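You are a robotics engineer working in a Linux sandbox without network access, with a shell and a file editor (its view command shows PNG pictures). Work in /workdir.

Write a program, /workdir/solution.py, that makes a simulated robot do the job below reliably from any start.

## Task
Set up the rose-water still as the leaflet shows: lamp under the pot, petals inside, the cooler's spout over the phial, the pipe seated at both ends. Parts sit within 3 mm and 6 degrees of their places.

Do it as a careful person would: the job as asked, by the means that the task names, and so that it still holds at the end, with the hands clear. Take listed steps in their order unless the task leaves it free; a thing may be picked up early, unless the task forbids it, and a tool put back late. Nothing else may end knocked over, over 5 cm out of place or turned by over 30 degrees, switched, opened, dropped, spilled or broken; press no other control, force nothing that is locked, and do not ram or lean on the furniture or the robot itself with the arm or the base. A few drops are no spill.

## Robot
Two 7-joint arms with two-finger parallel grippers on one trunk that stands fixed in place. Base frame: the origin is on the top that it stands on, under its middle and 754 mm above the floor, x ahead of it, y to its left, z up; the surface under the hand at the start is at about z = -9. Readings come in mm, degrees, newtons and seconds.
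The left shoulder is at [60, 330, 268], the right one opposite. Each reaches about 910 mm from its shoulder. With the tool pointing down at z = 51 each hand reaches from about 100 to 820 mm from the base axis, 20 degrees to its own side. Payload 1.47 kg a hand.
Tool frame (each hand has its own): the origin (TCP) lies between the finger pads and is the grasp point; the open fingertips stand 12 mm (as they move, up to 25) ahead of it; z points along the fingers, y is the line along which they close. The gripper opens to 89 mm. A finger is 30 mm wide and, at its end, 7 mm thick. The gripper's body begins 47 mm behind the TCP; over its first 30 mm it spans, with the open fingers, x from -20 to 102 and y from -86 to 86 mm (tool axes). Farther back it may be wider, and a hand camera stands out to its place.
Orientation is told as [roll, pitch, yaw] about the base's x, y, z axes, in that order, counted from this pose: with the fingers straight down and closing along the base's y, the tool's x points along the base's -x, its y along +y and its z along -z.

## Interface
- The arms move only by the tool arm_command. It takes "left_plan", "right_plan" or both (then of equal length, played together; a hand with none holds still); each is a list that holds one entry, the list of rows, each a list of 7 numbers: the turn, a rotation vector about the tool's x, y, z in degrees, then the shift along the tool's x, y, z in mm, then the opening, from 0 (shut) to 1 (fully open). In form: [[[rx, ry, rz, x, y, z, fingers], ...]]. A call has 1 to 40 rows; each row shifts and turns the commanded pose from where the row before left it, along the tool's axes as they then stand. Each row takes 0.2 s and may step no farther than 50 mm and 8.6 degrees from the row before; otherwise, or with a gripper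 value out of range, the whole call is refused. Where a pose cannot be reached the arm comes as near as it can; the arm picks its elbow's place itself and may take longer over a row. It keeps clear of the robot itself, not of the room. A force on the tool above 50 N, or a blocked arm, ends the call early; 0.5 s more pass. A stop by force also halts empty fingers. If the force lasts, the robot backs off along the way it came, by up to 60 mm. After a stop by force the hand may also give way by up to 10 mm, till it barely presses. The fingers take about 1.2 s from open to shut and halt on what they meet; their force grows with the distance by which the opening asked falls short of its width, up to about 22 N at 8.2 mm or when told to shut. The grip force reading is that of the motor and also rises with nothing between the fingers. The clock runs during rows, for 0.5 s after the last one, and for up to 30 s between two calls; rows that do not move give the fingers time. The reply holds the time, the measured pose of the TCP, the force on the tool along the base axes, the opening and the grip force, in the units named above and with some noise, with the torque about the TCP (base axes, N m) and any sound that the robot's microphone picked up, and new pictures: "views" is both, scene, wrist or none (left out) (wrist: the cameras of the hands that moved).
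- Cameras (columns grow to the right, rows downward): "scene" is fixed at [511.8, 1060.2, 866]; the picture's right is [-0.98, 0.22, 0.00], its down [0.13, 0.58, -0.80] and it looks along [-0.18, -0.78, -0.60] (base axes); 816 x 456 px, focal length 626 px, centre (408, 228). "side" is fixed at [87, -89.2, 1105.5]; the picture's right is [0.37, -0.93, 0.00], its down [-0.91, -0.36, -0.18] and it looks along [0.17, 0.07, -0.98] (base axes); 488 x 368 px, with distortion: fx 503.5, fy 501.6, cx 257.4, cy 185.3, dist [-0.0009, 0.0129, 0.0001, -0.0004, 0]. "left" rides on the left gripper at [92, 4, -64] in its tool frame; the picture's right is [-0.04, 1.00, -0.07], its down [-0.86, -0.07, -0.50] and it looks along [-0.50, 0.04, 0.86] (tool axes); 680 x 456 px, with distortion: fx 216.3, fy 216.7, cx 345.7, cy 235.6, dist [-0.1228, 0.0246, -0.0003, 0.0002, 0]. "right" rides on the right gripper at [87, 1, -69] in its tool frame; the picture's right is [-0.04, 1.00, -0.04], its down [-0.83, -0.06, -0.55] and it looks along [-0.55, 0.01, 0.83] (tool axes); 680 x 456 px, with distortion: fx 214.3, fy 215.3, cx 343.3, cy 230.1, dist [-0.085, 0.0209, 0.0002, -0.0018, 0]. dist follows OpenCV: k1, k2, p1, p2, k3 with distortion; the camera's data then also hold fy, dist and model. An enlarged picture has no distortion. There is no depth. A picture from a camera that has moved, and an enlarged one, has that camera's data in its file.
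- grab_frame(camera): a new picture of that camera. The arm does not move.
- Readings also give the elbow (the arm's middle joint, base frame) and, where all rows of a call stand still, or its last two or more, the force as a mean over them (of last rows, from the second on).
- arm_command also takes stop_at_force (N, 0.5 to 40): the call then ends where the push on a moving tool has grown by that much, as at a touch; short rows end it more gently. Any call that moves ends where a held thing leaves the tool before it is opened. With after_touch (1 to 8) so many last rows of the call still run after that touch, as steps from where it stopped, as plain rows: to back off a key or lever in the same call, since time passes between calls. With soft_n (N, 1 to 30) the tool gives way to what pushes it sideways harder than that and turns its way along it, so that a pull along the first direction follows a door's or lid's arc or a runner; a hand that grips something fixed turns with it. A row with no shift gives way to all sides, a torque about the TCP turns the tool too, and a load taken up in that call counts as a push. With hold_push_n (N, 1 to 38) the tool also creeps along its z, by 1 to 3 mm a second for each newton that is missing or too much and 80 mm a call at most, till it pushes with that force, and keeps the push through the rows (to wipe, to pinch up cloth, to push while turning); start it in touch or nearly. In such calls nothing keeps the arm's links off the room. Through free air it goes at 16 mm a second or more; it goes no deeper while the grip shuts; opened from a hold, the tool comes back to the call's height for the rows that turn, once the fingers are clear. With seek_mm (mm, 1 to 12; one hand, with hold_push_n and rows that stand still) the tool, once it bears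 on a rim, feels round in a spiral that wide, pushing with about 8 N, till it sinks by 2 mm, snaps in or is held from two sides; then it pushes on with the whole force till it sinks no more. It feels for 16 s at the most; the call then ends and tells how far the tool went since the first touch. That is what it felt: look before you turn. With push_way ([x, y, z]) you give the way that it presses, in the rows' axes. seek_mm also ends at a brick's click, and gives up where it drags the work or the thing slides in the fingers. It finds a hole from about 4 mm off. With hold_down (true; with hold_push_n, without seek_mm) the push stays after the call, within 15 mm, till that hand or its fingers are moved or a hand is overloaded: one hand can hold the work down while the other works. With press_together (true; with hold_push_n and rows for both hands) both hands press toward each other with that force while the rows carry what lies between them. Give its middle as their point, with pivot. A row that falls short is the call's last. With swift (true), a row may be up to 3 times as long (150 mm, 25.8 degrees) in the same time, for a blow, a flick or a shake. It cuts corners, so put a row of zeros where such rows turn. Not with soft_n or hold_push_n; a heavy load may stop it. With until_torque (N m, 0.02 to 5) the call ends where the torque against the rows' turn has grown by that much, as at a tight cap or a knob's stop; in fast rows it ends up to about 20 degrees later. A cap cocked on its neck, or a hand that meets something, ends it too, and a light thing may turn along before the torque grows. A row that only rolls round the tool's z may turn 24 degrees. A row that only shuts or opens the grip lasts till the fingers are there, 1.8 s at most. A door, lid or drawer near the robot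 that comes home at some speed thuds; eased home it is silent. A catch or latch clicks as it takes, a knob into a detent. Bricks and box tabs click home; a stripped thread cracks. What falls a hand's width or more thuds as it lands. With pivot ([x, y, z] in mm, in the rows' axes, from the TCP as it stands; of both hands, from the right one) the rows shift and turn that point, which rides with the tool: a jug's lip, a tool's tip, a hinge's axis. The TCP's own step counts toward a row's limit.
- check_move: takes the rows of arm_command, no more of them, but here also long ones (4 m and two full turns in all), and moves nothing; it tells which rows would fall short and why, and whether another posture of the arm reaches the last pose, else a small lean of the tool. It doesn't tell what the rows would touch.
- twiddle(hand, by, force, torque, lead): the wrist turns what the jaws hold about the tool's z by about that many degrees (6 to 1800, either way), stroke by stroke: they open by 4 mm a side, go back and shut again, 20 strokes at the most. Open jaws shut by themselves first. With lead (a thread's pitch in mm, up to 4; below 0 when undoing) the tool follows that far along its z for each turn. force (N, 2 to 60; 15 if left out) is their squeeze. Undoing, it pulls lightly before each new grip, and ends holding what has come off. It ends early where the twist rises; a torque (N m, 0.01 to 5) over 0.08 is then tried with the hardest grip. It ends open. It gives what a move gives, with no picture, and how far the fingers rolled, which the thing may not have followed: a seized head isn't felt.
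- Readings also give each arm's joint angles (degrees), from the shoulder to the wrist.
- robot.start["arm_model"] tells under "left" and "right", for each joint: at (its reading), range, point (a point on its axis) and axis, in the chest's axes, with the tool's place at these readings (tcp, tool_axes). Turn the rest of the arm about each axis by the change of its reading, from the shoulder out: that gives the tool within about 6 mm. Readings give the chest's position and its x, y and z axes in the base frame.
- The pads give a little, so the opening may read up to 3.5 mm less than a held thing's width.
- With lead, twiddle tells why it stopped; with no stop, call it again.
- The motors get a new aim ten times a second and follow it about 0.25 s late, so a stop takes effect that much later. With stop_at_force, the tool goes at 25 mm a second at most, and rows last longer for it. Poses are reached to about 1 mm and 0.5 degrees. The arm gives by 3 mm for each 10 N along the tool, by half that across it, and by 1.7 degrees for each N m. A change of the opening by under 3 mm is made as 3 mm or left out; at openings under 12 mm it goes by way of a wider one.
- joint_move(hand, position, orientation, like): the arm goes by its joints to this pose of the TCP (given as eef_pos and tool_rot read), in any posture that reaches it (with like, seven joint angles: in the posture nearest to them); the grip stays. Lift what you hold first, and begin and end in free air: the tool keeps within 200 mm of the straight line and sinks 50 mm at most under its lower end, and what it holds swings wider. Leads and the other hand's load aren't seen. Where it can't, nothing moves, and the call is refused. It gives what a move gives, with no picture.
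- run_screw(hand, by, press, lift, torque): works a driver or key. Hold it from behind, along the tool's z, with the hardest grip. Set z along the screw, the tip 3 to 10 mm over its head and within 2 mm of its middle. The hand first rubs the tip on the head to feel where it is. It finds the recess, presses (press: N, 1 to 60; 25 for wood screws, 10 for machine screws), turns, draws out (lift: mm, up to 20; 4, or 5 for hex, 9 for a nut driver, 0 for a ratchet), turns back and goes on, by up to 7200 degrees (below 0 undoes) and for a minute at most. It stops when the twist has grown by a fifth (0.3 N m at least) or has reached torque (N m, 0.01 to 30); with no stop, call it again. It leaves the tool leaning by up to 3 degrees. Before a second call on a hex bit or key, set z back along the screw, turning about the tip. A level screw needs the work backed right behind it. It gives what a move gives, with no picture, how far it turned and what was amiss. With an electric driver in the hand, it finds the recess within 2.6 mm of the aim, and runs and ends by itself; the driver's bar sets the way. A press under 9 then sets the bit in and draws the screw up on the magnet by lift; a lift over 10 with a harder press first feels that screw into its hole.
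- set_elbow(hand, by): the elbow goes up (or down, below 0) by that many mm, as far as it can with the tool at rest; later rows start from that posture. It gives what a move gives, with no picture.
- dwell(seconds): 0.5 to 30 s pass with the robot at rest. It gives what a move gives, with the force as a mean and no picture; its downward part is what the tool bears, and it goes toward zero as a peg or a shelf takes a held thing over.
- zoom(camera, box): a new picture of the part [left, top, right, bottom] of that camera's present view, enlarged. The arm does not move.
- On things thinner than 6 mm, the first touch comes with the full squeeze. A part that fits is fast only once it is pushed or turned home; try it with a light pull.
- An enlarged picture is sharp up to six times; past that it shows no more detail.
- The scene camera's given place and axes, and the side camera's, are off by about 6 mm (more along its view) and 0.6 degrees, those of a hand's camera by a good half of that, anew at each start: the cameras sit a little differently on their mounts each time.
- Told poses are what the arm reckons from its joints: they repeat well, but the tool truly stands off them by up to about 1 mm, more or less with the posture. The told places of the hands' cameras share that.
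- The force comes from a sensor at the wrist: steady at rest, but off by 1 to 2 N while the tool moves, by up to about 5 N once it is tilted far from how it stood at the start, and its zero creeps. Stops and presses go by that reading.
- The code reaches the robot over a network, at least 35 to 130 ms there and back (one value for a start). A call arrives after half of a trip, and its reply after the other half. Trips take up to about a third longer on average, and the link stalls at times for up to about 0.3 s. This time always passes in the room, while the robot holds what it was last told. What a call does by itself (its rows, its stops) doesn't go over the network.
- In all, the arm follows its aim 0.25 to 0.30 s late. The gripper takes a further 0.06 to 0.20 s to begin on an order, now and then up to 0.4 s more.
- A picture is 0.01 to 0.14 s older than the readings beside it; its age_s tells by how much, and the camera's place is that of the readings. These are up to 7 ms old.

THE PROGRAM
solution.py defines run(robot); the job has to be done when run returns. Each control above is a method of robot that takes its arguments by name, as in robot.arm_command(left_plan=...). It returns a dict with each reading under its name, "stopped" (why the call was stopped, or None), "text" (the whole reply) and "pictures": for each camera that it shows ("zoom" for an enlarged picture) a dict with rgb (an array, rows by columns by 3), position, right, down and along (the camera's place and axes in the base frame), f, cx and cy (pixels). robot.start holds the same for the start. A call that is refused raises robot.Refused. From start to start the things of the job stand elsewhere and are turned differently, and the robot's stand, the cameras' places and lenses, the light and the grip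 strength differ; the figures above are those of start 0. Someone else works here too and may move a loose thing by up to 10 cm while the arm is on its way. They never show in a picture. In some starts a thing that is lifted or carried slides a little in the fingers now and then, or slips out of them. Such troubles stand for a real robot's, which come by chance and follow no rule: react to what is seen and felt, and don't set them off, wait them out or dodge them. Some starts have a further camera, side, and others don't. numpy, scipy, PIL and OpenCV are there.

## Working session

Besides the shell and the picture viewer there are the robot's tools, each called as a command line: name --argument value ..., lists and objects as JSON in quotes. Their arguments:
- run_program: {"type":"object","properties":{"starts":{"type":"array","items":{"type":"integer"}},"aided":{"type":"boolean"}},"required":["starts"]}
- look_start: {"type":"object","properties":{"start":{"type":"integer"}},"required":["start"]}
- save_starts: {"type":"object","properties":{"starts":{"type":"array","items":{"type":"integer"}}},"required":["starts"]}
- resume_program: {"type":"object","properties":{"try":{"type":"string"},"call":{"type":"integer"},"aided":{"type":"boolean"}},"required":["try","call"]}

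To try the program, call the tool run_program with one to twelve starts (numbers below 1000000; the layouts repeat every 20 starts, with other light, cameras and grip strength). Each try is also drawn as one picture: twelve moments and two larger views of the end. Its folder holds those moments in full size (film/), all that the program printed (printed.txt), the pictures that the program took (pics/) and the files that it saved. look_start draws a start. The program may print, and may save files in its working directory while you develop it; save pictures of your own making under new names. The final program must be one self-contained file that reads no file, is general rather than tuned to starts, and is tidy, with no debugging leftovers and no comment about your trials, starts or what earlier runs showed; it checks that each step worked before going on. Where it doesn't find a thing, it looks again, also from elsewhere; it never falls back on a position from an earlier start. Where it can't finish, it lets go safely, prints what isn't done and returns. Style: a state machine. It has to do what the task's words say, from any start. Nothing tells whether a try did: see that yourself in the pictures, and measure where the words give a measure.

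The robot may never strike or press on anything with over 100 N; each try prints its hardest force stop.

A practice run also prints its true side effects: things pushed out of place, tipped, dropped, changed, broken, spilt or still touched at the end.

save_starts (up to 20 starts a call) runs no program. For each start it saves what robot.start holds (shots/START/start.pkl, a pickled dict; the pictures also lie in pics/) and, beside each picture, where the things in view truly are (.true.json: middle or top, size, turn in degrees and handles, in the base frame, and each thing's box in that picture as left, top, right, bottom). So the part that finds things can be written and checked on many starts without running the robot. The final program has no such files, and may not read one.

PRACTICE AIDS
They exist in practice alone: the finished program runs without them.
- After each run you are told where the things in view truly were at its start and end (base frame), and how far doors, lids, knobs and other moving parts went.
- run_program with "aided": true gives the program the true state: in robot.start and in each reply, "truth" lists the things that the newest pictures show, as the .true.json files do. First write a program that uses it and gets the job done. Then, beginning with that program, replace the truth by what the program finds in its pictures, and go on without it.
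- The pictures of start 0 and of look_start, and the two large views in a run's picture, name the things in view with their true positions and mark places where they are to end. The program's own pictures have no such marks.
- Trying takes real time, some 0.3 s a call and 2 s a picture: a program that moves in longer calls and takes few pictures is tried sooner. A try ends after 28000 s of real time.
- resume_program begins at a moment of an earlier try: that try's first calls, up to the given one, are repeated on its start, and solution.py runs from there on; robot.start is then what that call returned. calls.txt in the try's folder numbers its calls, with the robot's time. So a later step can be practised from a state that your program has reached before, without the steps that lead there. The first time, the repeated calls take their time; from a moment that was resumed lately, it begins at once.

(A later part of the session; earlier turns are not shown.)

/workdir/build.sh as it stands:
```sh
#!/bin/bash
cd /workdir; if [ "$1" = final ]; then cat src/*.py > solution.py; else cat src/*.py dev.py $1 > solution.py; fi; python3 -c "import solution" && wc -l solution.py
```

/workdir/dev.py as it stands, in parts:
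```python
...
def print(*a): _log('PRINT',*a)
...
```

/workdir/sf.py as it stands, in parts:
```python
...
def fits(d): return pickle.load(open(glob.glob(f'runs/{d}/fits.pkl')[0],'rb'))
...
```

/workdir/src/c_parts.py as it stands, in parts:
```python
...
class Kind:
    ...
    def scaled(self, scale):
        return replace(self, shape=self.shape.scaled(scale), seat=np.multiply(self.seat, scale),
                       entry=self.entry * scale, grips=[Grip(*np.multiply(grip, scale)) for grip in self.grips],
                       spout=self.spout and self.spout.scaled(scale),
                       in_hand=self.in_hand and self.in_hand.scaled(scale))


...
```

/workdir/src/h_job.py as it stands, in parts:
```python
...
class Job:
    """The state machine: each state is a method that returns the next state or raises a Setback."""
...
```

```bash
cd /workdir && cat src/c_parts.py && cat dev.py drop.py && cat rep2.sh
```

```text
# ---------------------------------------------------------------- the still's parts at nominal size

TRIPOD, PEDESTAL, PHIAL_RING = -85 * X, 50 * X, 112 * X
PIPE_HIGH_TIP, PIPE_LOW_TIP = np.array([-67.5, 0, 14.2]), np.array([67.5, 0, 0.0])


def socket_profile(foot, top):
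    return [(9.05, foot, 0.6), (9.05, top, 0.7), (7, top, 0.4), (5.55, top - 1.65, 1), (5.55, foot + 1, 0),
            (0, foot + 1, 0)]


def stand_shape():
    shape = Shape(2.5).slab(299.4, 135.4, 17.2)
    shape.lathe([(45, 66.4, 0), (47.9, 66.4, 0.3), (47.9, 72.2, 0.3), (42.9, 72.2, 0.1), (40, 69.2, 0.3),
                 (40, 66.4, 0.3), (45, 66.4, 0)], TRIPOD)
    for out in rz([-30, 90, 210]) @ X:
        shape.tube([TRIPOD + 56.7 * out + 17.2 * Z, TRIPOD + 45.8 * out + 66.4 * Z], 2.8, weight=0.6)
    shape.lathe([(28, 0, 0), (27, 0, 0.5), (27, 6.8, 0.3), (25.3, 6.8, 0.3), (25.3, 0, 0.5), (0, 0, 0)],
                TRIPOD + 17.2 * Z, weight=0.7)
    shape.lathe([(22, 0, 0), (22, 6, 0.5), (10.8, 12.9, 0.3), (10.8, 65, 0), (32.8, 65, 0), (32.8, 71, 0.3),
                 (31, 71, 0)], PEDESTAL + 17.2 * Z, weight=0.4)
    shape.lathe([(32, 0, 0), (31, 0, 0.4), (31, 7.6, 1), (30, 7.6, 0), (28.6, 6, 1), (28.6, 0, 0.4), (0, 0, 0)],
                PEDESTAL + 88.2 * Z)
    return shape.lathe([(24, 0, 0), (23.2, 0, 0.2), (23.2, 8, 1), (22.2, 8, 0), (21, 6.4, 1), (21, 0, 0.3), (0, 0, 0)],
                       PHIAL_RING + 17.2 * Z)


def lamp_shape():
    return Shape(1.2).lathe([(0, 0, 0), (23.9, 0, 1), (24, 13.45, 0.6), (19, 17.5, 0), (9, 19.5, 0.3),
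                             (9, 34.6, 0.8), (3, 34.6, 0.6), (3, 38.6, 0.3), (0, 38.6, 0)])


def phial_shape():
    return Shape(1.2).lathe([(0, 0, 0), (19.8, 0, 0.5), (20, 1.5, 0), (20, 41.4, 0.5), (9.85, 52.3, 0.3),
                             (9.85, 62.1, 0), (11.05, 64.6, 0.6), (7.85, 64.6, 0.8), (7.85, 47, 0), (0, 47, 0)])


def pot_shape():
    return Shape(2.0).lathe([(0, 0, 0), (27, 0, 0.5), (50.15, 16.65, 0), (56.1, 36.9, 0), (50.3, 54.3, 0),
                             (29.25, 71.3, 0.4), (29.25, 101.4, 0), (29.85, 103.6, 0.6), (27.4, 103.6, 1),
                             (26.5, 73, 0), (0, 73, 0)])


def basket_shape():
    return Shape(1.2).lathe([(0, 0, 0), (18.5, 0, 0.5), (20.05, 1.5, 0), (20.05, 21.7, 0.3), (25.1, 21.7, 0.5),
                             (25.1, 24.7, 0.5), (3, 24.7, 0), (3, 49.8, 0), (6.5, 52.9, 0), (6.5, 63.9, 0),
                             (5, 66, 0.4), (0, 66, 0)])


def dome_shape():
    return Shape(1.3).lathe([(0, 0, 0), (24, 0, 0.5), (25.6, 1.6, 0), (25.6, 11.8, 0.3), (29.7, 11.8, 0.5),
                             (29.7, 14.9, 0.6), (26.3, 14.9, 0.2), (29.35, 28.4, 0), (25.1, 39.8, 0),
                             (12.2, 50.7, 0.3)] + socket_profile(54.1, 68.2))


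def spout_shape():
    return Shape(1.6).tube([(28, 0, 18.1), (56.4, 0, 16.8), (61, 0, 13.6), (62.2, 0, 9.9), (62.2, 0, 1)], 2.8, 1.5)


def cooler_shape():
    shape = spout_shape().lathe([(0, 0, 0), (28, 0, 0.5), (28, 90.9, 0), (29, 94.4, 0.5), (24.8, 94.4, 1),
                                 (24.8, 63, 0), (0, 63, 0)])
    return shape.lathe([(0, 103.4, 0)] + socket_profile(103.4, 117.6))


def pipe_shape(tip_weight):
    shape = Shape(1.5).tube([(-67.5, 0, 35.8), (-67.5, 0, 51.4), (-66.2, 0, 58.4), (-61.1, 0, 63.2),
                             (-55.2, 0, 64.8), (55.3, 0, 53.2), (61.2, 0, 50.6), (66.3, 0, 44.1),
                             (67.5, 0, 37.3), (67.5, 0, 21.4)], 4.3)
    for tip in (PIPE_HIGH_TIP, PIPE_LOW_TIP):
        shape.lathe([(0, 0, 0), (4.8, 0, 0.5), (4.8, 15, 0)], tip, weight=tip_weight)
        shape.lathe([(4.8, 15, 0), (4.8, 21.5, 1), (0, 21.5, 0)], tip, weight=max(tip_weight, 1))
    return shape


def holder_shape():
    """The two posts in which the pipe stands at first."""
    shape = Shape(2.0)
    for tip in (PIPE_HIGH_TIP, PIPE_LOW_TIP):
        shape.lathe([(11.5, -tip[2], 0), (11.5, 15, 0), (0, 15, 0)], tip)
    return shape


def ramp(value, zero, one):
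    return np.clip((value - zero) / (one - zero), 0, 1)


def dark_wood(red, _, light):
    return ramp(light, 165, 105) * (0.4 + 0.6 * ramp(red, 0.05, 0.25))


def brass(red, yellow, _):
    return ramp(yellow - 0.7 * red, 0.0, 0.45)


def copper(red, yellow, _):
    return ramp(red, 0.2, 0.6) * ramp(yellow, -0.15, 0.05)


def blue_glass(red, yellow, _):
    return ramp(red + yellow, -0.05, -0.4)


def petals_and_steel(red, yellow, _):
    return np.maximum(ramp(red - 2 * yellow, 0, 0.4), 0.45 * ramp(np.abs(yellow - 0.05), 0.45, 0.25))


class Grip(NamedTuple):
    """A place on a part to take it by."""
    height: float
    reach: float              # how far the pads may reach below it
    width: float
    aside: float = 0.0


@dataclass
class Kind:
    """What a part looks like, how it is held and where it belongs."""
    name: str
    shape: Shape
    tint: Callable            # how well a colour fits, from its redness, yellowness and lightness
    seat: tuple = (0, 0, 0)   # its foot in the stand's axes
    entry: float = 0.0        # how deep it sinks into its seat
    grips: tuple = ()         # the best first
    lying: tuple = ()         # rotations in which it can rest besides upright
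    halfway: tuple = ()       # tilts at which it can be set down on its way back to upright
    rests_on: tuple = ("stand",)
    covered_by: str = ""
    push: float = 5.0         # the force with which it is set into its seat
    askew: float = 4.0        # by how many degrees it may be off when seated
    round: bool = True
    flat: bool = False
    spout: Shape = None
    in_hand: Shape = None     # its shape with the weight on the ends that go into the seat

    def scaled(self, scale):
        return replace(self, shape=self.shape.scaled(scale), seat=np.multiply(self.seat, scale),
                       entry=self.entry * scale, grips=[Grip(*np.multiply(grip, scale)) for grip in self.grips],
                       spout=self.spout and self.spout.scaled(scale),
                       in_hand=self.in_hand and self.in_hand.scaled(scale))


def still_kinds():
    return [
        Kind("stand", stand_shape(), dark_wood, rests_on=(), round=False),
        Kind("holder", holder_shape(), dark_wood, rests_on=(), round=False),
        Kind("lamp", lamp_shape(), brass, seat=TRIPOD + 18.8 * Z, entry=6, covered_by="pot",
             grips=[Grip(27.5, 6.5, 18), Grip(7, 12, 48)], lying=ry([125, 90]), halfway=(45, 90)),
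        Kind("phial", phial_shape(), blue_glass, seat=PHIAL_RING + 19 * Z, entry=7, covered_by="cooler",
             grips=[Grip(30, 13, 40), Grip(58.5, 5, 21)], lying=ry([90])),
        Kind("pot", pot_shape(), copper, seat=TRIPOD + 60.5 * Z, entry=12, covered_by="pipe",
             grips=[Grip(90, 14, 59)], lying=ry([36, 73, 112]), halfway=(36, 73), push=3.0, askew=2.0),
        Kind("basket", basket_shape(), petals_and_steel, seat=TRIPOD + 118.8 * Z, entry=45.4, covered_by="dome",
             grips=[Grip(59, 8, 13)], lying=ry([76, 115]), halfway=(30, 72), rests_on=("pot",)),
        Kind("dome", dome_shape(), copper, seat=TRIPOD + 152.5 * Z, entry=11.8, covered_by="pipe",
             grips=[Grip(61.5, 6.5, 18), Grip(28.4, 15, 59)], lying=ry([90, 110, 122]), halfway=(30, 88),
             rests_on=("pot",)),
        Kind("cooler", cooler_shape(), copper, seat=PEDESTAL + 89 * Z, entry=7.6, covered_by="pipe",
             grips=[Grip(80, 16, 57), Grip(110.5, 7, 18)], lying=ry(90) @ rz([70, 180, -70]),
             askew=3.0, round=False, spout=spout_shape()),
        Kind("pipe", pipe_shape(0.3), copper, seat=(TRIPOD + PEDESTAL) / 2 + 194.4 * Z, entry=12,
             grips=[Grip(59, 13, 8.6), Grip(43, 14, 8.6, -67.5), Grip(29, 14, 8.6, 67.5)], lying=rx([90, -90]),
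             rests_on=("dome", "cooler"), round=False, flat=True, in_hand=pipe_shape(2)),
    ]


# ======== development tracing
import pickle as _pk, time as _tm, traceback as _tb
np.set_printoptions(precision=2,suppress=True,linewidth=200)
_L=[]; _n=[0]; _depth=[0]; _F=[]
def _log(*a): _L.append(' '.join(map(str,a)))
_print=print
def print(*a): _log('PRINT',*a)
def _vd(v): return (dict(rgb=v.rgb,f=v.focal[0],fy=v.focal[1],cx=v.centre[0]+.5,cy=v.centre[1]+.5),(v.camera.R,v.camera.t),(v.tool.R,v.tool.t),v.width)
def _td(t): return t and (t.kind.name,t.pose.R,t.pose.t,float(t.kind.shape.skin[:,2].max()))
_match=match
def match(thing,views,others,spread,reach,load=None,**k):
    x,q=_match(thing,views,others,spread,reach,load,**k)
    if not _depth[0]:
        new=Thing(thing.kind,nudged(thing,x))
        _log(f'  fit#{len(_F)}',thing.kind.name,len(views),f'q {q:.2f}','dx',x[:6],x[6:] if len(x)>7 else '','at',new.pose.t,f'tilt {new.pose.tilt:.1f}','' if thing.kind.round else f'yaw {heading(new.pose.R[:,0]):.1f}')
        _F.append((_td(thing),_td(new),[_vd(v) for v in views],[_td(o) for o in others],_td(load),spread,reach,q))
    return x,q
_search=search
def search(kind,stances,views,others,*a,**k):
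    _depth[0]+=1; t=_tm.time()
    try: th,sc=_search(kind,stances,views,others,*a,**k)
    finally: _depth[0]-=1
    _log(f'  search#{len(_F)}',kind.name,len(stances),f'{sc:.2f}',th and (th.middle,round(float(th.pose.tilt),1),round(float(heading(th.pose.R[:,0])))),f'{_tm.time()-t:.1f}s')
    _F.append((_td(Thing(kind,Pose())),_td(th),[_vd(v) for v in views],[_td(o) for o in others],None,None,0,sc))
    return th,sc
_fm=fit_mount
def fit_mount(m,v):
    r=_fm(m,v); _log('  mount',r[0].t-m.t,turn_vector(r[0].R@m.R.T),round(r[1],2)); return r
_note=Arm.note
def _nt(s,reply,goal=None):
    s.joints=np.array(reply[s.name+'_joint angles']); s.force=np.array(reply[s.name+'_force']); return _note(s,reply,goal)
Arm.note=_nt
_follow=Arm.follow
def _f(s,poses,*a,**k):
    r=_follow(s,poses,*a,**k)
    _log('  follow',s.name[0],len(poses),'->',s.tool.t,"err",s.tool.t-poses[-1].t,f'{norm(turn_vector(s.tool.R.T@poses[-1].R)):.1f}d w {s.width} F',s.force,(r or '')[:90]); return r
Arm.follow=_f
_swing=Arm.swing
def _s(s,t):
    r=_swing(s,t); _log('  swing',s.name[0],t.t.round(),'' if r else ('FAILED',s.posture(t)[0]),s.joints.round()); return r
Arm.swing=_s
_cf=Arm.can_follow
def _c(s,p):
    r=_cf(s,p)
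    if not r: _log('  cannot follow',len(p),p[-1].t,_last[0][:300])
    return r
Arm.can_follow=_c
_last=['']; _clock=[0]
class _Spy:
    def __init__(s,r): s._r=r; s.start=r.start; s.Refused=r.Refused
    def __getattr__(s,n):
        def call(**k):
            try: o=getattr(s._r,n)(**k)
            except s.Refused as e: _log('  REFUSED',n,str(e)[:200]); raise
            _last[0]=o.get('text',''); _clock[0]=o.get('clock',_clock[0])
            for key in o:
                if 'sound' in key or 'heard' in key: _log('  SOUND',o[key])
            _truth(o)
            return o
        return call
_T={}
_N=dict(stand='still stand',lamp='spirit lamp',phial='blue phial',pot='copper still pot',basket='petal basket',dome='onion dome',cooler='coil cooler',pipe='swan-neck pipe')
_TL={}
def _truth(o):
    tr=o.get('truth')
    if not tr: return
    for t in (tr['things'] if isinstance(tr,dict) else tr):
        if not all(k in t for k in ('tilt','yaw','size','centre')): continue
        p=_TL.get(t['name']); _T[t['name']]=t
        held=_J and _J[0].load is not None and _N[_J[0].name]==t['name']
        if not held and (p is None or norm(np.subtract(p['centre'],t['centre']))>2.5 or abs(p['tilt']-t['tilt'])>2):
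            if p: _log('  TRUTH',t['name'],p['centre'],'->',t['centre'],'yaw',t['yaw'],'tilt',t['tilt'],'size',t['size'])
            _TL[t['name']]=t
def _verdict():
    if 'still stand' not in _T: return
    st=_T['still stand']; s=max(st['size'])/300; yaw=st['yaw']
    if 'stand' in _J[0].things:
        y=heading(_J[0].things['stand'].pose.R[:,0])
        if abs(wrap(y-yaw))<1: yaw=y
    o='VERDICT'; ok=True
    for n,(x,z) in dict(lamp=(-85,37.5),phial=(112,50.5),pot=(-85,112.5),basket=(-85,151.5),dome=(-85,186),cooler=(68.5,147.3),pipe=(-17.5,228)).items():
        t=_T.get(_N[n])
        if not t: o+=f' {n}:?'; continue
        d=rz(-yaw)@(np.subtract(t['centre'],st['centre']))-np.array([x,0,z-48])*s
        a=max(t['tilt'],abs(wrap(t['yaw']-yaw)) if n in('cooler','pipe') else 0)
        o+=f' {n}:{norm(d):.1f}/{a:.0f}'; ok&=norm(d)<3 and a<6
    _log(o,'OK' if ok else 'BAD',f't={_clock[0]}')
_J=[]
_seated=Job.seated
def _se(s,n,**k):
    r=_seated(s,n,**k)
    if all(c in s.things for c in s.kinds[n].rests_on):
        off=s.seat_of(n).inv@s.things[n].pose; m=s.kinds[n].shape.skin[:,2].max()/2*Z
        if norm(off.t)<60: _log('  seated',n,r,off(m)-m,f'tilt {off.tilt:.1f}','' if s.kinds[n].round else turn_vector(off.R))
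    return r
Job.seated=_se
for _k in [k for k in vars(Job) if k.startswith('do_')]:
    def _w(s,_o=getattr(Job,_k),_k=_k):
        _log(f'== {_k[3:].upper()} {s.name} t={_clock[0]} real={_tm.time()-_T0:.0f}'); return _o(s)
    setattr(Job,_k,_w)
_T0=_tm.time()
def run(robot):
    try:
        if 'left' not in robot.start.get('pictures',{}): robot.start['pictures']={n:robot.grab_frame(camera=n)['pictures'][n] for n in ('left','right')}
        _truth(robot.start); spy=_Spy(robot); _J.append(Job(spy)); _J[0].run()
        if _T: spy.grab_frame(camera='scene'); _verdict()
    except Exception: _log('CRASH',_tb.format_exc()); _print('CRASH')
    finally:
        open('log.txt','w').write('\n'.join(_L)+'\n'); _pk.dump(_F,open('fits.pkl','wb'))


# ======== practice only: let go of parts in mid-carry, to exercise the recovery
_DROP=set('lamp phial pot basket dome cooler pipe'.split()); _rng=[]
_co=Job.carry_over
def _drop(s,tool,**k):
    if s.name in _DROP and s.seat_tries:
        if not _rng: _rng.append(np.random.default_rng(int(abs(s.things['stand'].pose.t[:2]).sum()*100)))
        r=_rng[0]; arm=s.arm
        route=next((x for x in s.room().routes(arm,s.load,tool) if arm.can_follow(x)),None)
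        if route:
            _DROP.discard(s.name); pts=cKDTree(s.room().things[:,:2])
            ok=[i for i,p in enumerate(route) if pts.query(p(s.load.points)[:,:2])[0].min()>25] or [0]
            if r.random()<.3: ok=list(range(len(route)))[len(route)//2:]
            arm.move(route[:r.choice(ok)+1],step=30)
            a=r.uniform(0,360); mid=arm.tool(s.load.middle)
            p=arm.tool.turned(turn(rz(a)@X*r.uniform(0,12 if s.name=='pot' else 30)),mid).shifted(8*Z)
            if arm.can_follow([p]) and headroom(hand_boxes(FULL_OPENING),p,s.room().points,8)>0: arm.move([p])
            _log('  DROP',s.name,mid)
            arm.set_opening(min(arm.width+35,89)); arm.follow([arm.tool.shifted(50*Z)]); arm.set_opening(0)
            raise Setback('DROPPED')
    return _co(s,tool,**k)
Job.carry_over=_drop
#!/bin/bash
cd /workdir; for d in runs/$1*; do echo "## $d"; grep -E "^PRINT|VERDICT|CRASH|Error|TRUTH.*tilt ([4-9]|[0-9][0-9]+) " $d/log.txt | grep -v -E "is set up" | sed -E 's/^PRINT //; s/TRUTH [a-z -]* \[[^]]*\] ->//; s/ size.*//; s/\.0//g' | cut -c1-${3:-110} | uniq -c | sed 's/^ *1 //' | head -${2:-24}; done
```

```bash
cd /workdir && ./build.sh && (OMP_NUM_THREADS=1 timeout 560 python3 w/tfall.py basket $(seq 0 19) > w/tf_basket.txt 2>&1 & OMP_NUM_THREADS=1 timeout 560 python3 w/tfall.py dome $(seq 0 2 19) > w/tf_dome.txt 2>&1 & wait); cat w/tf_basket.txt w/tf_dome.txt
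```

```text
1909 solution.py
basket 17/20 437s 0:l120_72_l90 1:l120_76_l75 2:l120_72_l60 3:X@257,427,t115,h172 4:r120_72_l60 5:r120_72_l75 6:r120_115_r120_72_r26 7:r120_72_l60 8:r120_72_l90 9:r45 10:l120_72_l60 11:l45 12:l18 13:l35 14:X@218,303,t115,h57 15:X@188,238,t115,h-111 16:l75 17:l60 18:r120_115_r120_72_r10 19:r120_115_l120_72_l75
dome 10/10 66s 0:r90w 2:l60w 4:l75w 6:l90w 8:l26w 10:l75w 12:l26w 14:l120_88_r90w 16:l26 18:l90w
```

resume_program --try "034_start302" --call 327 --aided true

```text
start 302: the program ran to its end; ended at 1132 s after 271 calls; force stops 0; side effects: none; picture: runs/035_start302/film.png
truly, at the start (base frame, mm): still stand middle [278.0, -35.0, 41.0], turned -174.0 degrees; spirit lamp middle [183.0, 429.0, 22.0], turned 109.0 degrees; blue phial middle [226.0, -277.0, 34.0], turned 113.0 degrees; copper still pot middle [308.0, 490.0, 49.0], turned 12.0 degrees; petal basket middle [234.0, 340.0, 35.0], turned 40.0 degrees; onion dome middle [322.0, 352.0, 36.0], turned -110.0 degrees; coil cooler middle [347.0, -149.0, 59.0], turned 106.0 degrees; swan-neck pipe middle [429.0, -221.0, 37.0], turned -87.0 degrees; still leaflet middle [583.0, 85.0, 119.0], turned -89.0 degrees; pipe board middle [345.0, -226.0, 13.0], turned -87.0 degrees; pot board middle [291.0, 351.0, 0.0], turned -86.0 degrees; small yellow t-shirt middle [548.0, 465.0, 28.0], its own corners (two of the hem, then the upper outer ends) [[626.0, 475.0, -2.0], [555.0, 462.0, -2.0], [491.0, 560.0, -3.0], [608.0, 392.0, -3.0]], the middle of its top edge [462.0, 481.0, 1.0], 20% lying open
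truly, at the end (base frame, mm): still stand middle [278.0, -35.0, 41.0], turned -174.0 degrees; spirit lamp middle [357.0, -27.0, 32.0], turned -1.0 degrees; blue phial middle [174.0, -45.0, 44.0], turned 122.0 degrees; copper still pot middle [357.0, -27.0, 102.0], turned -117.0 degrees; petal basket middle [340.0, 156.0, 14.0], turned 73.0 degrees; onion dome middle [322.0, 352.0, 36.0], turned -110.0 degrees; coil cooler middle [347.0, -149.0, 59.0], turned 106.0 degrees; swan-neck pipe middle [429.0, -221.0, 37.0], turned -87.0 degrees
```

```bash
cd /workdir && ./rep2.sh 035 40 140; grep -n "^==" runs/035_start302/log.txt | cut -c1-60 | head -120
```

```text
## runs/035_start302
stand: cannot find the stand
     10 lamp: cannot find the stand
Not done, not in place: lamp, phial, pot, basket, dome, cooler, pipe.
VERDICT lamp:1/0 phial:1.4/0 pot:0.7/1 basket:221.6/115 dome:403.5/0 cooler:186.8/80 pipe:288.7/87 BAD t=1131.4
1:== PREPARE stand t=0 real=450
20:== SURVEY stand t=572.3 real=489
31:== RECOVER stand t=619.3 real=553
33:== INSPECT stand t=620.7 real=554
34:== CHOOSE stand t=620.7 real=554
35:== SURVEY lamp t=620.7 real=554
46:== RECOVER lamp t=669.8 real=623
48:== INSPECT lamp t=671.2 real=624
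49:== CHOOSE lamp t=671.2 real=624
50:== SURVEY lamp t=671.2 real=624
61:== RECOVER lamp t=716.9 real=687
63:== INSPECT lamp t=718.2 real=688
64:== CHOOSE lamp t=718.2 real=688
65:== SURVEY lamp t=718.2 real=688
76:== RECOVER lamp t=763.9 real=751
78:== INSPECT lamp t=765.3 real=752
79:== CHOOSE lamp t=765.3 real=752
80:== SURVEY lamp t=765.3 real=752
92:== RECOVER lamp t=821.8 real=831
94:== INSPECT lamp t=823.2 real=832
95:== CHOOSE lamp t=823.2 real=832
96:== SURVEY lamp t=823.2 real=832
107:== RECOVER lamp t=869.7 real=896
109:== INSPECT lamp t=871.9 real=897
110:== CHOOSE lamp t=871.9 real=897
111:== SURVEY lamp t=871.9 real=897
122:== RECOVER lamp t=920.2 real=963
124:== INSPECT lamp t=921.6 real=964
125:== CHOOSE lamp t=921.6 real=964
126:== SURVEY lamp t=921.6 real=964
138:== RECOVER lamp t=978.6 real=1041
140:== INSPECT lamp t=980.7 real=1043
141:== CHOOSE lamp t=980.7 real=1043
142:== SURVEY lamp t=980.7 real=1043
153:== RECOVER lamp t=1026.1 real=1104
155:== INSPECT lamp t=1027.5 real=1105
156:== CHOOSE lamp t=1027.5 real=1105
157:== SURVEY lamp t=1027.5 real=1105
168:== RECOVER lamp t=1074.2 real=1167
170:== INSPECT lamp t=1075.5 real=1168
171:== CHOOSE lamp t=1075.5 real=1168
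172:== SURVEY lamp t=1075.5 real=1168
183:== RECOVER lamp t=1126.1 real=1240
185:== INSPECT lamp t=1127.4 real=1241
186:== CHOOSE lamp t=1127.4 real=1241
187:== FINISH lamp t=1127.4 real=1241
```

View /workdir/runs/035_start302/film.png

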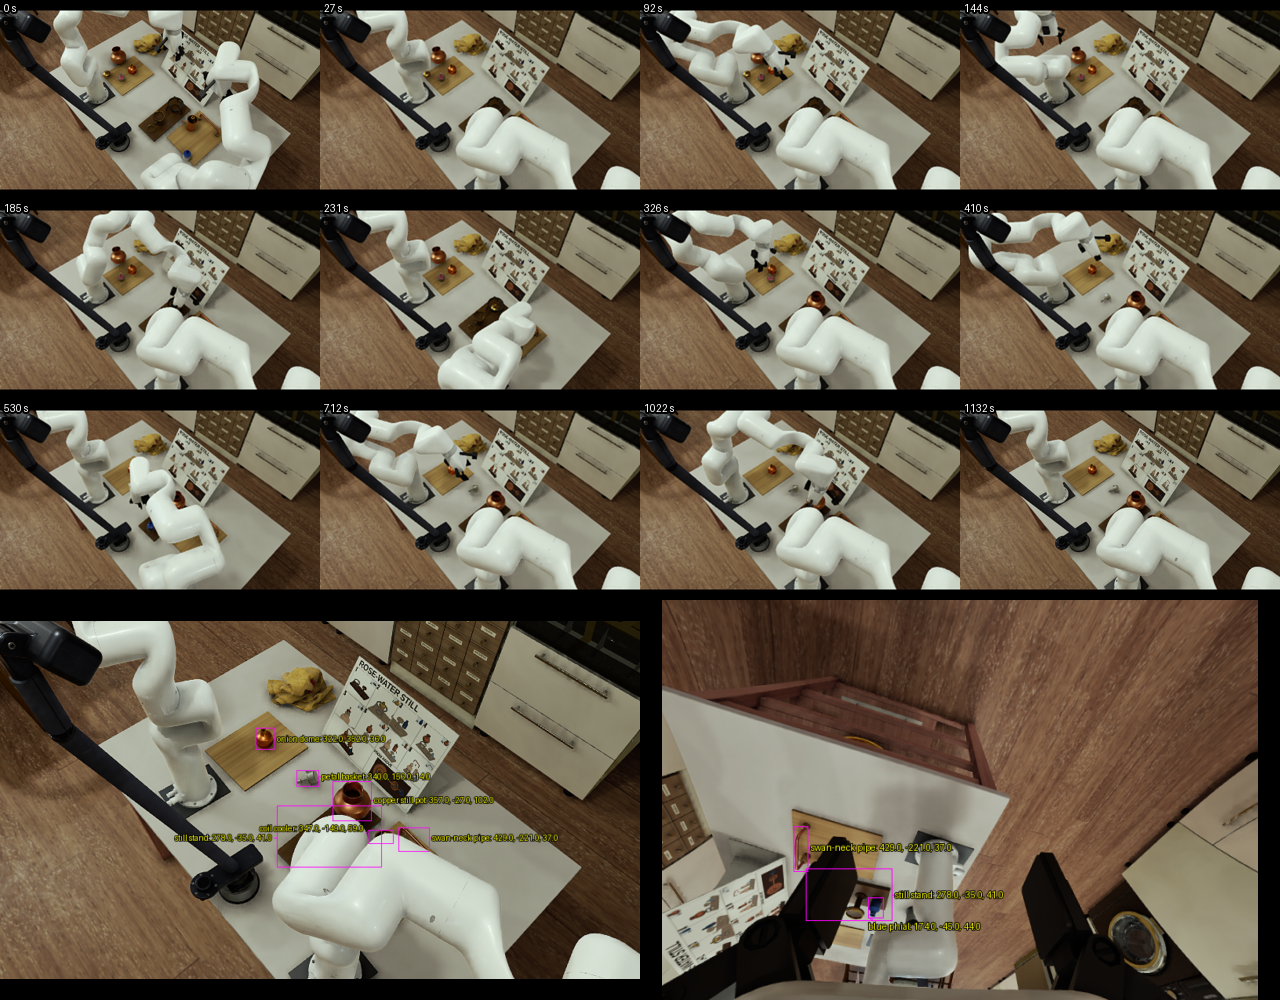

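```bash
cd /workdir && grep -E "search|fit#" runs/035_start302/log.txt | cut -c1-160; echo; grep -nE "search.* stand|fit#[0-9]+ stand|mount" runs/034_start302/log.txt | head -8 | cut -c1-200; cat src/e_find.py
```

```text
  search#0 stand 1 0.34 (array([282.41, -37.58,  46.89]), 3.0, -173) 23.4s
  fit#1 stand 2 q 0.35 dx [-2.82  1.47 -5.25 -0.02  0.   -1.54] [-0.01  0.06 -0.19  0.17] at [280.28 -36.38  -2.17] tilt 0.0 yaw -174.2
  search#2 stand 1 0.37 (array([281.66, -32.32,  41.66]), 1.9, -174) 26.4s
  fit#3 stand 2 q 0.34 dx [-2.36 -2.74 -4.4   0.    0.02 -0.31] [-0.    0.22  0.3   0.18] at [279.73 -34.92  -5.47] tilt 0.0 yaw -174.7
  search#4 stand 1 0.38 (array([280.54, -39.64,  44.77]), 3.6, -176) 22.5s
  fit#5 stand 2 q 0.45 dx [-3.24  4.15 -2.36 -0.01 -0.03  1.2 ] [-0.02 -0.68  0.02  0.27] at [277.92 -35.91  -2.52] tilt 0.0 yaw -174.3
  search#6 stand 1 0.37 (array([281.28, -37.7 ,  43.05]), 2.3, -175) 23.3s
  fit#7 stand 2 q 0.35 dx [-0.83 -1.08 -3.96 -0.01  0.01  0.2 ] [-0.    0.45  0.13 -0.23] at [280.99 -38.97  -4.79] tilt 0.0 yaw -174.6
  search#8 stand 1 0.34 (array([281.77, -32.62,  42.09]), 2.1, -175) 29.1s
  fit#9 stand 2 q 0.39 dx [-4.84 -2.69 -4.19  0.01 -0.03  0.42] [-0.02 -0.25  0.03 -0.19] at [277.45 -35.14  -4.51] tilt 0.0 yaw -174.3
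  search#10 stand 1 0.40 (array([280.42, -36.4 ,  43.65]), 3.0, -174) 23.8s
  fit#11 stand 2 q 0.56 dx [-3.1   2.06 -3.41 -0.01 -0.03 -0.47] [-0.01 -0.1   0.03  0.07] at [277.87 -34.69  -4.86] tilt 0.0 yaw -174.3
  search#12 stand 1 0.40 (array([280.49, -33.09,  40.37]), 1.4, -175) 24.8s
  fit#13 stand 2 q 0.56 dx [-3.01 -3.71 -2.11 -0.01 -0.03 -0.02] [-0.02  0.07 -0.86  0.13] at [277.87 -36.71  -5.1 ] tilt 0.0 yaw -174.5
  search#14 stand 1 0.36 (array([281.6 , -32.27,  41.37]), 2.1, -174) 29.5s
  fit#15 stand 2 q 0.49 dx [-3.81 -4.06 -5.58 -0.01 -0.02 -0.04] [-0.01  0.44  0.28 -0.09] at [278.29 -36.16  -6.65] tilt 0.0 yaw -174.5
  search#16 stand 1 0.38 (array([280.51, -39.51,  44.21]), 3.4, -176) 23.1s
  fit#17 stand 2 q 0.31 dx [-0.94  2.54 -4.45 -0.   -0.01 -0.35] [0.   0.05 0.06 0.03] at [280.22 -37.33  -4.7 ] tilt 0.0 yaw -175.9
  search#18 stand 1 0.35 (array([282.13, -39.53,  45.58]), 2.4, -175) 23.6s
  fit#19 stand 2 q 0.34 dx [-1.66  0.77 -5.59 -0.01  0.    0.22] [-0.    0.42 -0.03 -0.16] at [280.97 -39.    -4.5 ] tilt 0.0 yaw -174.6
  search#20 stand 1 0.36 (array([281.78, -32.56,  41.91]), 2.0, -174) 27.0s
  fit#21 stand 2 q 0.57 dx [-4.06 -2.28 -4.59 -0.02 -0.03  0.2 ] [-0.01  0.34  0.11 -0.2 ] at [278.22 -34.71  -5.23] tilt 0.0 yaw -174.2

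10:  mount [1.52 1.31 3.63] [ 0.03 -0.01 -0.23] 0.93
18:  mount [-4.22  0.58  7.19] [ 0.09  0.04 -0.3 ] 0.9
25:  search#0 stand 1 0.54 (array([279.61, -31.47,  39.75]), 1.4, -173) 149.9s
28:  fit#1 stand 2 q 0.87 dx [-2.28 -3.09 -0.87  0.01 -0.03 -0.89] [-0.01 -0.13  0.15  0.28] at [277.72 -34.48  -4.54] tilt 0.0 yaw -174.2
69:  fit#22 stand 2 q 0.89 dx [-0.27  0.57 -0.52  0.   -0.04 -0.08] [ 0.   -0.03  0.06  0.07] at [277.48 -33.91  -5.07] tilt 0.1 yaw -174.3
76:  fit#27 stand 1 q 0.94 dx [-0.11 -0.33 -0.02  0.    0.    0.  ]  at [277.37 -34.24  -5.09] tilt 0.1 yaw -174.3
83:  fit#30 stand 1 q 0.90 dx [ 0.09  0.31 -0.02  0.    0.    0.  ]  at [277.46 -33.93  -5.1 ] tilt 0.1 yaw -174.3
119:  fit#39 stand 2 q 0.85 dx [-0.42 -1.95 -0.84  0.01 -0.02 -0.01] [0.   0.01 0.11 0.01] at [277.05 -35.88  -5.94] tilt 0.1 yaw -174.3


# ---------------------------------------------------------------- finding things

WORK_DEPTH = 460.0        # the parts lie within this distance ahead
WORK_AREA = np.array([[50.0, -700.0], [WORK_DEPTH + 120, 700.0]])


class Thing:
    """A part at a pose. A fit turns it about its pivot: its middle, unless it is held."""

    def __init__(self, kind, pose, pivot=None):
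        self.kind, self.pose = kind, pose
        self.points = pose(kind.shape.skin)
        self.middle = (self.points.min(0) + self.points.max(0)) / 2
        self.radius = norm(self.points - self.middle).max()
        self.pivot = self.middle if pivot is None else pivot

    def hides(self, points, eye):
        hidden = norm(np.cross(self.middle - eye, unit(points - eye))) < self.radius
        back = self.pose.inv
        hidden[hidden] = self.kind.shape.hides(back(points[hidden]), back(eye))
        return hidden

    def overlaps(self, other):
        return np.mean(cKDTree(other.points).query(self.points, distance_upper_bound=5)[0] < 5) > 0.2

    def tint(self, view):
        core = self.pose(core_points(self.kind))
        core = core[view.shows(core)]
        return float(self.kind.tint(*(c[view.lookup(core)] for c in view.colours)).mean()) if len(core) else 0.0


def core_points(kind):
    """A few points that lie well within the part's silhouette from any side."""
    skin = kind.shape.skin
    picks = skin[np.random.default_rng(0).choice(len(skin), 24, replace=False)]
    return np.array([skin[norm(skin - p) < 25].mean(0) for p in picks])


def unhidden(view, others):
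    def shown(points):
        keep = view.shows(points)
        for other in others:
            keep[keep] = ~other.hides(points[keep], view.camera.t)
        return keep

    return shown


def nudged(thing, x):
    return thing.pose.turned(turn(x[3:6]), thing.pivot).shifted(x[:3])


def match(thing, views, others, spread, reach, load=None):
    """The shift, turn and growth that fit a thing to the views, as the last view has it, and the quality.

    Each earlier view may be off by as much as the arm's reckoning drifts on the way from there.
    """
    def sighting(k, view):
        def place(x):
            drift = x[7 + 3 * k:10 + 3 * k] if view is not views[-1] else 0
            return view.camera.shifted(drift).inv @ nudged(thing, x), 1 + x[6]

        blinds = list(others) + ([Thing(load.kind, view.tool @ load.pose)] if load else [])
        return Sighting(view, thing.kind.shape, place, unhidden(view, blinds))

    ways = [views[-1].tool.inv @ view.tool for view in views[:-1]]
    drifts = [min(views[0].most_drift, 0.002 * norm(way.t) + 0.008 * norm(turn_vector(way.R))) for way in ways]
    spread = np.r_[spread, np.zeros(7 - len(spread)), np.repeat(drifts, 3)]
    return fit([sighting(k, view) for k, view in enumerate(views)], spread, reach)


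def refine(thing, views, others, spread, reach, load=None):
    x, quality = match(thing, views, others, spread, reach, load)
    return Thing(thing.kind, nudged(thing, x)), quality


def with_spout(thing, views, others):
    """A part turned about its axis to where the views show its spout, and how well the spout shows."""
    spout, best = thing.kind.spout, (0.0, thing.pose)
    for spin in range(0, 360, 12):
        def pose(x):
            return thing.pose @ Pose(rz(spin + x[0]), x[1:])

        body = Thing(thing.kind, thing.pose @ Pose(rz(spin + 180)))
        sightings = [Sighting(view, spout, lambda x, view=view: (view.camera.inv @ pose(x), 1),
                              unhidden(view, others + [body])) for view in views]
        x, quality = fit(sightings, (5, 0.7, 0.7, 1.5), 8, starts=12)
        seen = Thing(replace(thing.kind, shape=spout), pose(x))
        shown = max(s.shown(seen.points).mean() * np.sqrt(seen.tint(s.view)) for s in sightings)
        best = max(best, (quality * min(1, shown / 0.6), thing.pose @ Pose(rz(spin + x[0]))), key=lambda pair: pair[0])
    return Thing(thing.kind, best[1]), best[0]


def table_top(views, height):
    """Points on the bare table, known by the colour that is commonest in its middle."""
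    spots = grid(*WORK_AREA, 15) + height * Z
    patches = spots[:, None] + 12 * spokes(8)
    bare = np.zeros(len(spots), bool)
    for view in views:
        hues = np.stack([c[view.lookup(patches)] for c in view.colours[:2]], -1)
        seen = view.frames(patches).all(1) & view.shows(spots)
        central = hues[seen & (np.abs(spots[:, 1]) < 500)].mean(1)
        if len(central):
            commonest = central[cKDTree(central).query_ball_point(central, 0.08, return_length=True).argmax()]
            bare |= seen & (norm(hues - commonest) < 0.1).all(1)
    return spots[bare]


def guesses(kind, stances, view, ground):
    """Poses on the ground, in any of the stances and turned any way, that suit colours and edges; best first."""
    skin, core = kind.shape.skin, core_points(kind)
    middle = (skin.min(0) + skin.max(0)) / 2
    radius = norm(skin - middle).max()
    slack = np.clip(radius / 22, 2, 6)
    spots = ground(1.4 * slack)
    spots = spots[view.frames(spots + 30 * Z)]
    reach = 2 * round(slack * view.focal[0] / view.camera.t[2]) + 1
    edges = np.array([cv2.dilate(m, np.ones((reach, reach))) for m in view.edge_maps])
    tint = kind.tint(*view.colours)
    found = []
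    for stance in stances:
        lever = radius * (norm(stance[:2, 2]) if kind.round else 1)
        for R in rz(np.linspace(0, 360, int(2.5 * lever / slack) + 1, endpoint=False)) @ stance:
            feet = spots - R @ middle * (1, 1, 0) - (skin @ R[2]).min() * Z
            feet = feet[tint[view.lookup(feet[:, None] + core[:3] @ R.T)].mean(1) > 0.25]
            tiles = (feet[:, :2] // 140) @ (1, 100)
            for tile in np.unique(tiles):
                near = feet[tiles == tile]
                pose = Pose(R, near.mean(0))
                points, tangents, weights = kind.shape.outline(pose.inv(view.camera.t), 72)
                way = view.project(pose(points + tangents)) - view.project(pose(points))
                direction = np.round(heading(way.T) / 22.5 + 4).astype(int) % 8
                for some, keep in ((np.s_[::4], 100), (np.s_[:], 1)):
                    rows, columns = view.lookup(near[:, None] + points[some] @ R.T)
                    colour = tint[view.lookup(near[:, None] + core[some] @ R.T)].mean(1)
                    score = edges[direction[some], rows, columns] @ weights[some] / weights.sum() * np.sqrt(colour)
                    near = near[np.argsort(-score)[:keep]]
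                found.append((score.max(), Pose(R, near[0])))
    chosen = []
    for _, pose in sorted(found, key=lambda pair: -pair[0]):
        if all(norm(pose(core) - other(core)).mean() > 0.35 * radius for other in chosen):
            chosen.append(pose)
            yield Thing(kind, pose)


def in_plain_view(thing, views, others):
    """The largest share of a thing that any of the views has a clear line to."""
    return max(unhidden(view, others)(thing.points[::5]).mean() for view in views)


def search(kind, stances, views, others, ground, ruled_out):
    """The likeliest place of a part in the views, away from the places ruled out, and its score."""
    def possible(thing):
        return (in_plain_view(thing, [view], others) > 0.6 and not any(map(thing.overlaps, others))
                and all(norm(thing.middle - place) > 20 for place in ruled_out))

    best, best_score, tried = None, 0.0, []
    for view in views:
        for guess in islice(filter(possible, islice(guesses(kind, stances, view, ground), 80)), 4):
            if all(norm(guess.points - thing.points).mean() > 6 for thing in tried):
                seeing = [v for v in views if v.shows(guess.points[::5]).mean() > 0.4]
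                thing, quality = refine(guess, seeing, others, (4, 4, 4, 5, 5, 5), 10)
                tried += [guess, thing]
                score = quality * np.sqrt(min(1, thing.tint(view) / 0.7))
                if score > best_score and possible(thing):
                    best, best_score = thing, score
    return best, best_score


def fit_mount(mount, views):
    """The hand camera's true mount, from where it sees its own finger pads, and the quality."""
    def moved(x):
        return Pose(turn(x[3:]) @ mount.R, mount.t + x[:3])

    sightings = [Sighting(view, pads_shape(view.width), lambda x: (moved(x).inv, 1), view.frames) for view in views]
    x, quality = fit(sightings, (3, 3, 5, 0.3, 0.3, 0.3), 18, starts=96)
    return moved(x), quality
```

```bash
cd /workdir && python3 - <<'E'
import pickle
F=pickle.load(open('runs/034_start302/fits.pkl','rb'))
print(F[1][0][3],F[22][0][3],F[22][0][3]/F[1][0][3])
open('res.py','w').write(f'''

# ======== practice only: resume with the first parts already seated
_init=Job.__init__
def _in(s,r):
    _init(s,r); s.placed=set("lamp phial pot".split()); s.table=-5.0
    s.kinds={{n:k.scaled({F[22][0][3]/F[1][0][3]}) for n,k in s.kinds.items()}}
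Job.__init__=_in
''')
E
./build.sh res.py
```

```text
91.00999999999999 89.7345593033415 0.9859857082006539
1917 solution.py
```

resume_program --try "034_start302" --call 327 --aided true

```text
start 302: the program ran to its end; ended at 1038 s after 334 calls; force stops 0; side effects: none; picture: runs/036_start302/film.png
truly, at the start (base frame, mm): still stand middle [278.0, -35.0, 41.0], turned -174.0 degrees; spirit lamp middle [183.0, 429.0, 22.0], turned 109.0 degrees; blue phial middle [226.0, -277.0, 34.0], turned 113.0 degrees; copper still pot middle [308.0, 490.0, 49.0], turned 12.0 degrees; petal basket middle [234.0, 340.0, 35.0], turned 40.0 degrees; onion dome middle [322.0, 352.0, 36.0], turned -110.0 degrees; coil cooler middle [347.0, -149.0, 59.0], turned 106.0 degrees; swan-neck pipe middle [429.0, -221.0, 37.0], turned -87.0 degrees; still leaflet middle [583.0, 85.0, 119.0], turned -89.0 degrees; pipe board middle [345.0, -226.0, 13.0], turned -87.0 degrees; pot board middle [291.0, 351.0, 0.0], turned -86.0 degrees; small yellow t-shirt middle [548.0, 465.0, 28.0], its own corners (two of the hem, then the upper outer ends) [[626.0, 475.0, -2.0], [555.0, 462.0, -2.0], [491.0, 560.0, -3.0], [608.0, 392.0, -3.0]], the middle of its top edge [462.0, 481.0, 1.0], 20% lying open
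truly, at the end (base frame, mm): still stand middle [278.0, -35.0, 41.0], turned -174.0 degrees; spirit lamp middle [357.0, -27.0, 32.0], turned -1.0 degrees; blue phial middle [174.0, -45.0, 44.0], turned 122.0 degrees; copper still pot middle [357.0, -27.0, 102.0], turned -117.0 degrees; petal basket middle [358.0, -27.0, 139.0], turned -73.0 degrees; onion dome middle [357.0, -27.0, 171.0], turned -166.0 degrees; coil cooler middle [214.0, -40.0, 134.0], turned -176.0 degrees; swan-neck pipe middle [294.0, -33.0, 210.0], turned -174.0 degrees
```

```bash
cd /workdir && ./rep2.sh 036 40 140; grep -n "^==" runs/036_start302/log.txt | cut -c1-50 | head -40; grep TRUTH runs/036_start302/log.txt | cut -c1-150
```

```text
## runs/036_start302
   [322, 202, 21] yaw 54 tilt 76
basket: it does not seem to sit in its place
dome: the move was stopped in row 6 (left hand): the held thing left the tool; the commanded pose is now the measured one
VERDICT lamp:1.1/0 phial:1/0 pot:0.8/1 basket:1/1 dome:0.8/1 cooler:1.1/1 pipe:0.6/1 OK t=1037.9
1:== PREPARE stand t=0 real=2
19:== SURVEY stand t=571.6 real=40
38:== CHOOSE stand t=648.5 real=184
39:== LOCATE basket t=648.5 real=184
45:== APPROACH basket t=659.0 real=195
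50:== GRASP basket t=701.2 real=257
61:== SET_ASIDE basket t=710.9 real=269
63:== PUT_DOWN basket t=714.6 real=275
70:== INSPECT basket t=725.2 real=286
79:== CHOOSE basket t=735.0 real=296
80:== LOCATE basket t=735.0 real=296
88:== APPROACH basket t=743.0 real=310
93:== GRASP basket t=761.2 real=326
104:== CARRY basket t=769.9 real=338
109:== SEAT basket t=785.9 real=361
130:== CHECK basket t=810.8 real=394
134:== RECOVER basket t=810.8 real=395
137:== INSPECT basket t=813.8 real=397
145:== CHOOSE basket t=819.9 real=404
146:== LOCATE basket t=819.9 real=404
153:== CHOOSE basket t=825.7 real=411
154:== LOCATE dome t=825.7 real=411
159:== APPROACH dome t=831.9 real=418
163:== GRASP dome t=838.8 real=424
172:== RECOVER dome t=847.6 real=435
175:== INSPECT dome t=851.2 real=438
183:== CHOOSE dome t=858.5 real=446
184:== LOCATE dome t=858.5 real=446
189:== APPROACH dome t=864.8 real=454
193:== GRASP dome t=871.7 real=460
203:== CARRY dome t=880.0 real=471
207:== SEAT dome t=890.6 real=491
221:== CHECK dome t=903.0 real=510
224:== CHOOSE dome t=903.0 real=511
225:== LOCATE cooler t=903.0 real=511
233:== APPROACH cooler t=910.3 real=521
238:== GRASP cooler t=926.6 real=537
249:== CARRY cooler t=936.5 real=549
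253:== SEAT cooler t=944.7 real=561
267:== CHECK cooler t=955.8 real=575
  TRUTH petal basket [340.0, 156.0, 14.0] -> [322.0, 202.0, 21.0] yaw 54.0 tilt 76 size [47.0, 47.0, 62.0]
  TRUTH petal basket [322.0, 202.0, 21.0] -> [358.0, -27.0, 139.0] yaw -73.0 tilt 1 size [47.0, 47.0, 62.0]
  TRUTH onion dome [322.0, 352.0, 36.0] -> [357.0, -27.0, 171.0] yaw -166.0 tilt 1 size [55.0, 55.0, 64.0]
  TRUTH coil cooler [347.0, -149.0, 59.0] -> [214.0, -40.0, 134.0] yaw -175.0 tilt 0 size [89.0, 54.0, 111.0]
  TRUTH swan-neck pipe [429.0, -221.0, 37.0] -> [294.0, -33.0, 210.0] yaw -174.0 tilt 0 size [136.0, 9.0, 67.0]
```

View /workdir/runs/036_start302/film.png

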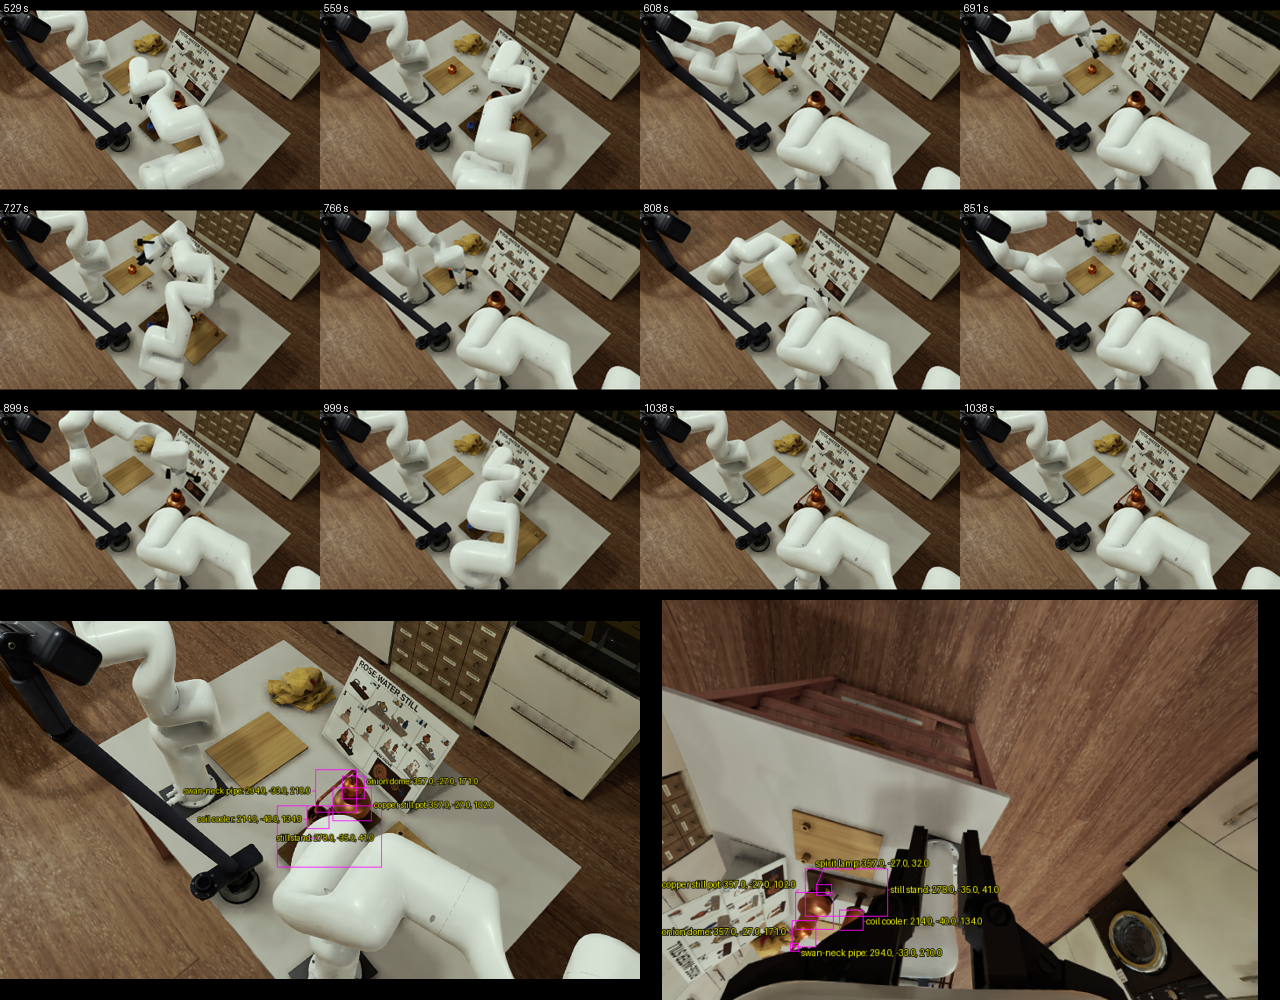

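```bash
cd /workdir && ./build.sh final && python3 w/lint.py; awk 'length>120' solution.py; grep -nE "open\(|pickle|truth|import " solution.py; cp solution.py w/final_v2.py; cat w/ends.py; sed -n 1,30p solution.py
```

```text
1798 solution.py
unused top ['run']
unused attrs set()
unused methods []
blank runs []
8:from collections import Counter
9:from contextlib import suppress
10:from copy import copy
11:from dataclasses import dataclass, replace
12:from enum import Enum, auto
13:from functools import cached_property, reduce
14:from itertools import chain, cycle, islice, product
15:from typing import Callable, NamedTuple
17:import cv2
18:import numpy as np
19:from scipy.spatial import Delaunay, cKDTree
20:from scipy.spatial.transform import Rotation
import sys,json,glob,numpy as np
G=dict(lamp=(-85,37.5),phial=(112,50.5),pot=(-85,112.5),basket=(-85,151.5),dome=(-85,186),cooler=(68.5,147.3),pipe=(-17.5,228))
def scale(l):
    for f in glob.glob(f'/workdir/shots/{l}/**/*.true.json',recursive=True):
        d=json.load(open(f))
        for t in (d['things'] if isinstance(d,dict) else d):
            if t['name']=='still stand': return max(t['size'])/300
for line in sys.stdin:
    v=[float(x) for x in line.replace(';',' ').split()]
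    if not v: continue
    n=int(v[0]); s=scale(n%20); st=np.array(v[1:4]); yaw=v[4]; P=np.array(v[5:26]).reshape(7,3); cy,py=v[26:28]
    a=np.radians(-yaw); R=np.array([[np.cos(a),-np.sin(a),0],[np.sin(a),np.cos(a),0],[0,0,1]])
    e=[np.linalg.norm(R@(p-st)-np.array([x,0,z-48])*s) for p,(x,z) in zip(P,G.values())]
    w=lambda d:abs((d+180)%360-180)
    print(n,f's={s:.3f}',' '.join(f'{k}:{x:.1f}' for k,x in zip(G,e)),'yaw',w(cy-yaw),w(py-yaw),'OK' if max(e)<3 and max(w(cy-yaw),w(py-yaw))<6 else 'BAD')
"""Sets up the rose-water still.

A state machine (class Job) takes the parts in the leaflet's order. It finds each one by fitting its outline to
the hand cameras' pictures, picks a grasp that also suits the seat, measures how the part sits in the fingers,
lowers it by feel, and looks whether it is seated before it goes on. Lengths are in mm, angles in degrees.
"""

from collections import Counter
from contextlib import suppress
from copy import copy
from dataclasses import dataclass, replace
from enum import Enum, auto
from functools import cached_property, reduce
from itertools import chain, cycle, islice, product
from typing import Callable, NamedTuple

import cv2
import numpy as np
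from scipy.spatial import Delaunay, cKDTree
from scipy.spatial.transform import Rotation

# ---------------------------------------------------------------- geometry

X, Y, Z = np.eye(3)
FINGERS_DOWN = np.diag([-1.0, 1.0, -1.0])


def unit(v):
    v = np.asarray(v, float)
    return v / np.maximum(np.linalg.norm(v, axis=-1, keepdims=True), 1e-12)
```

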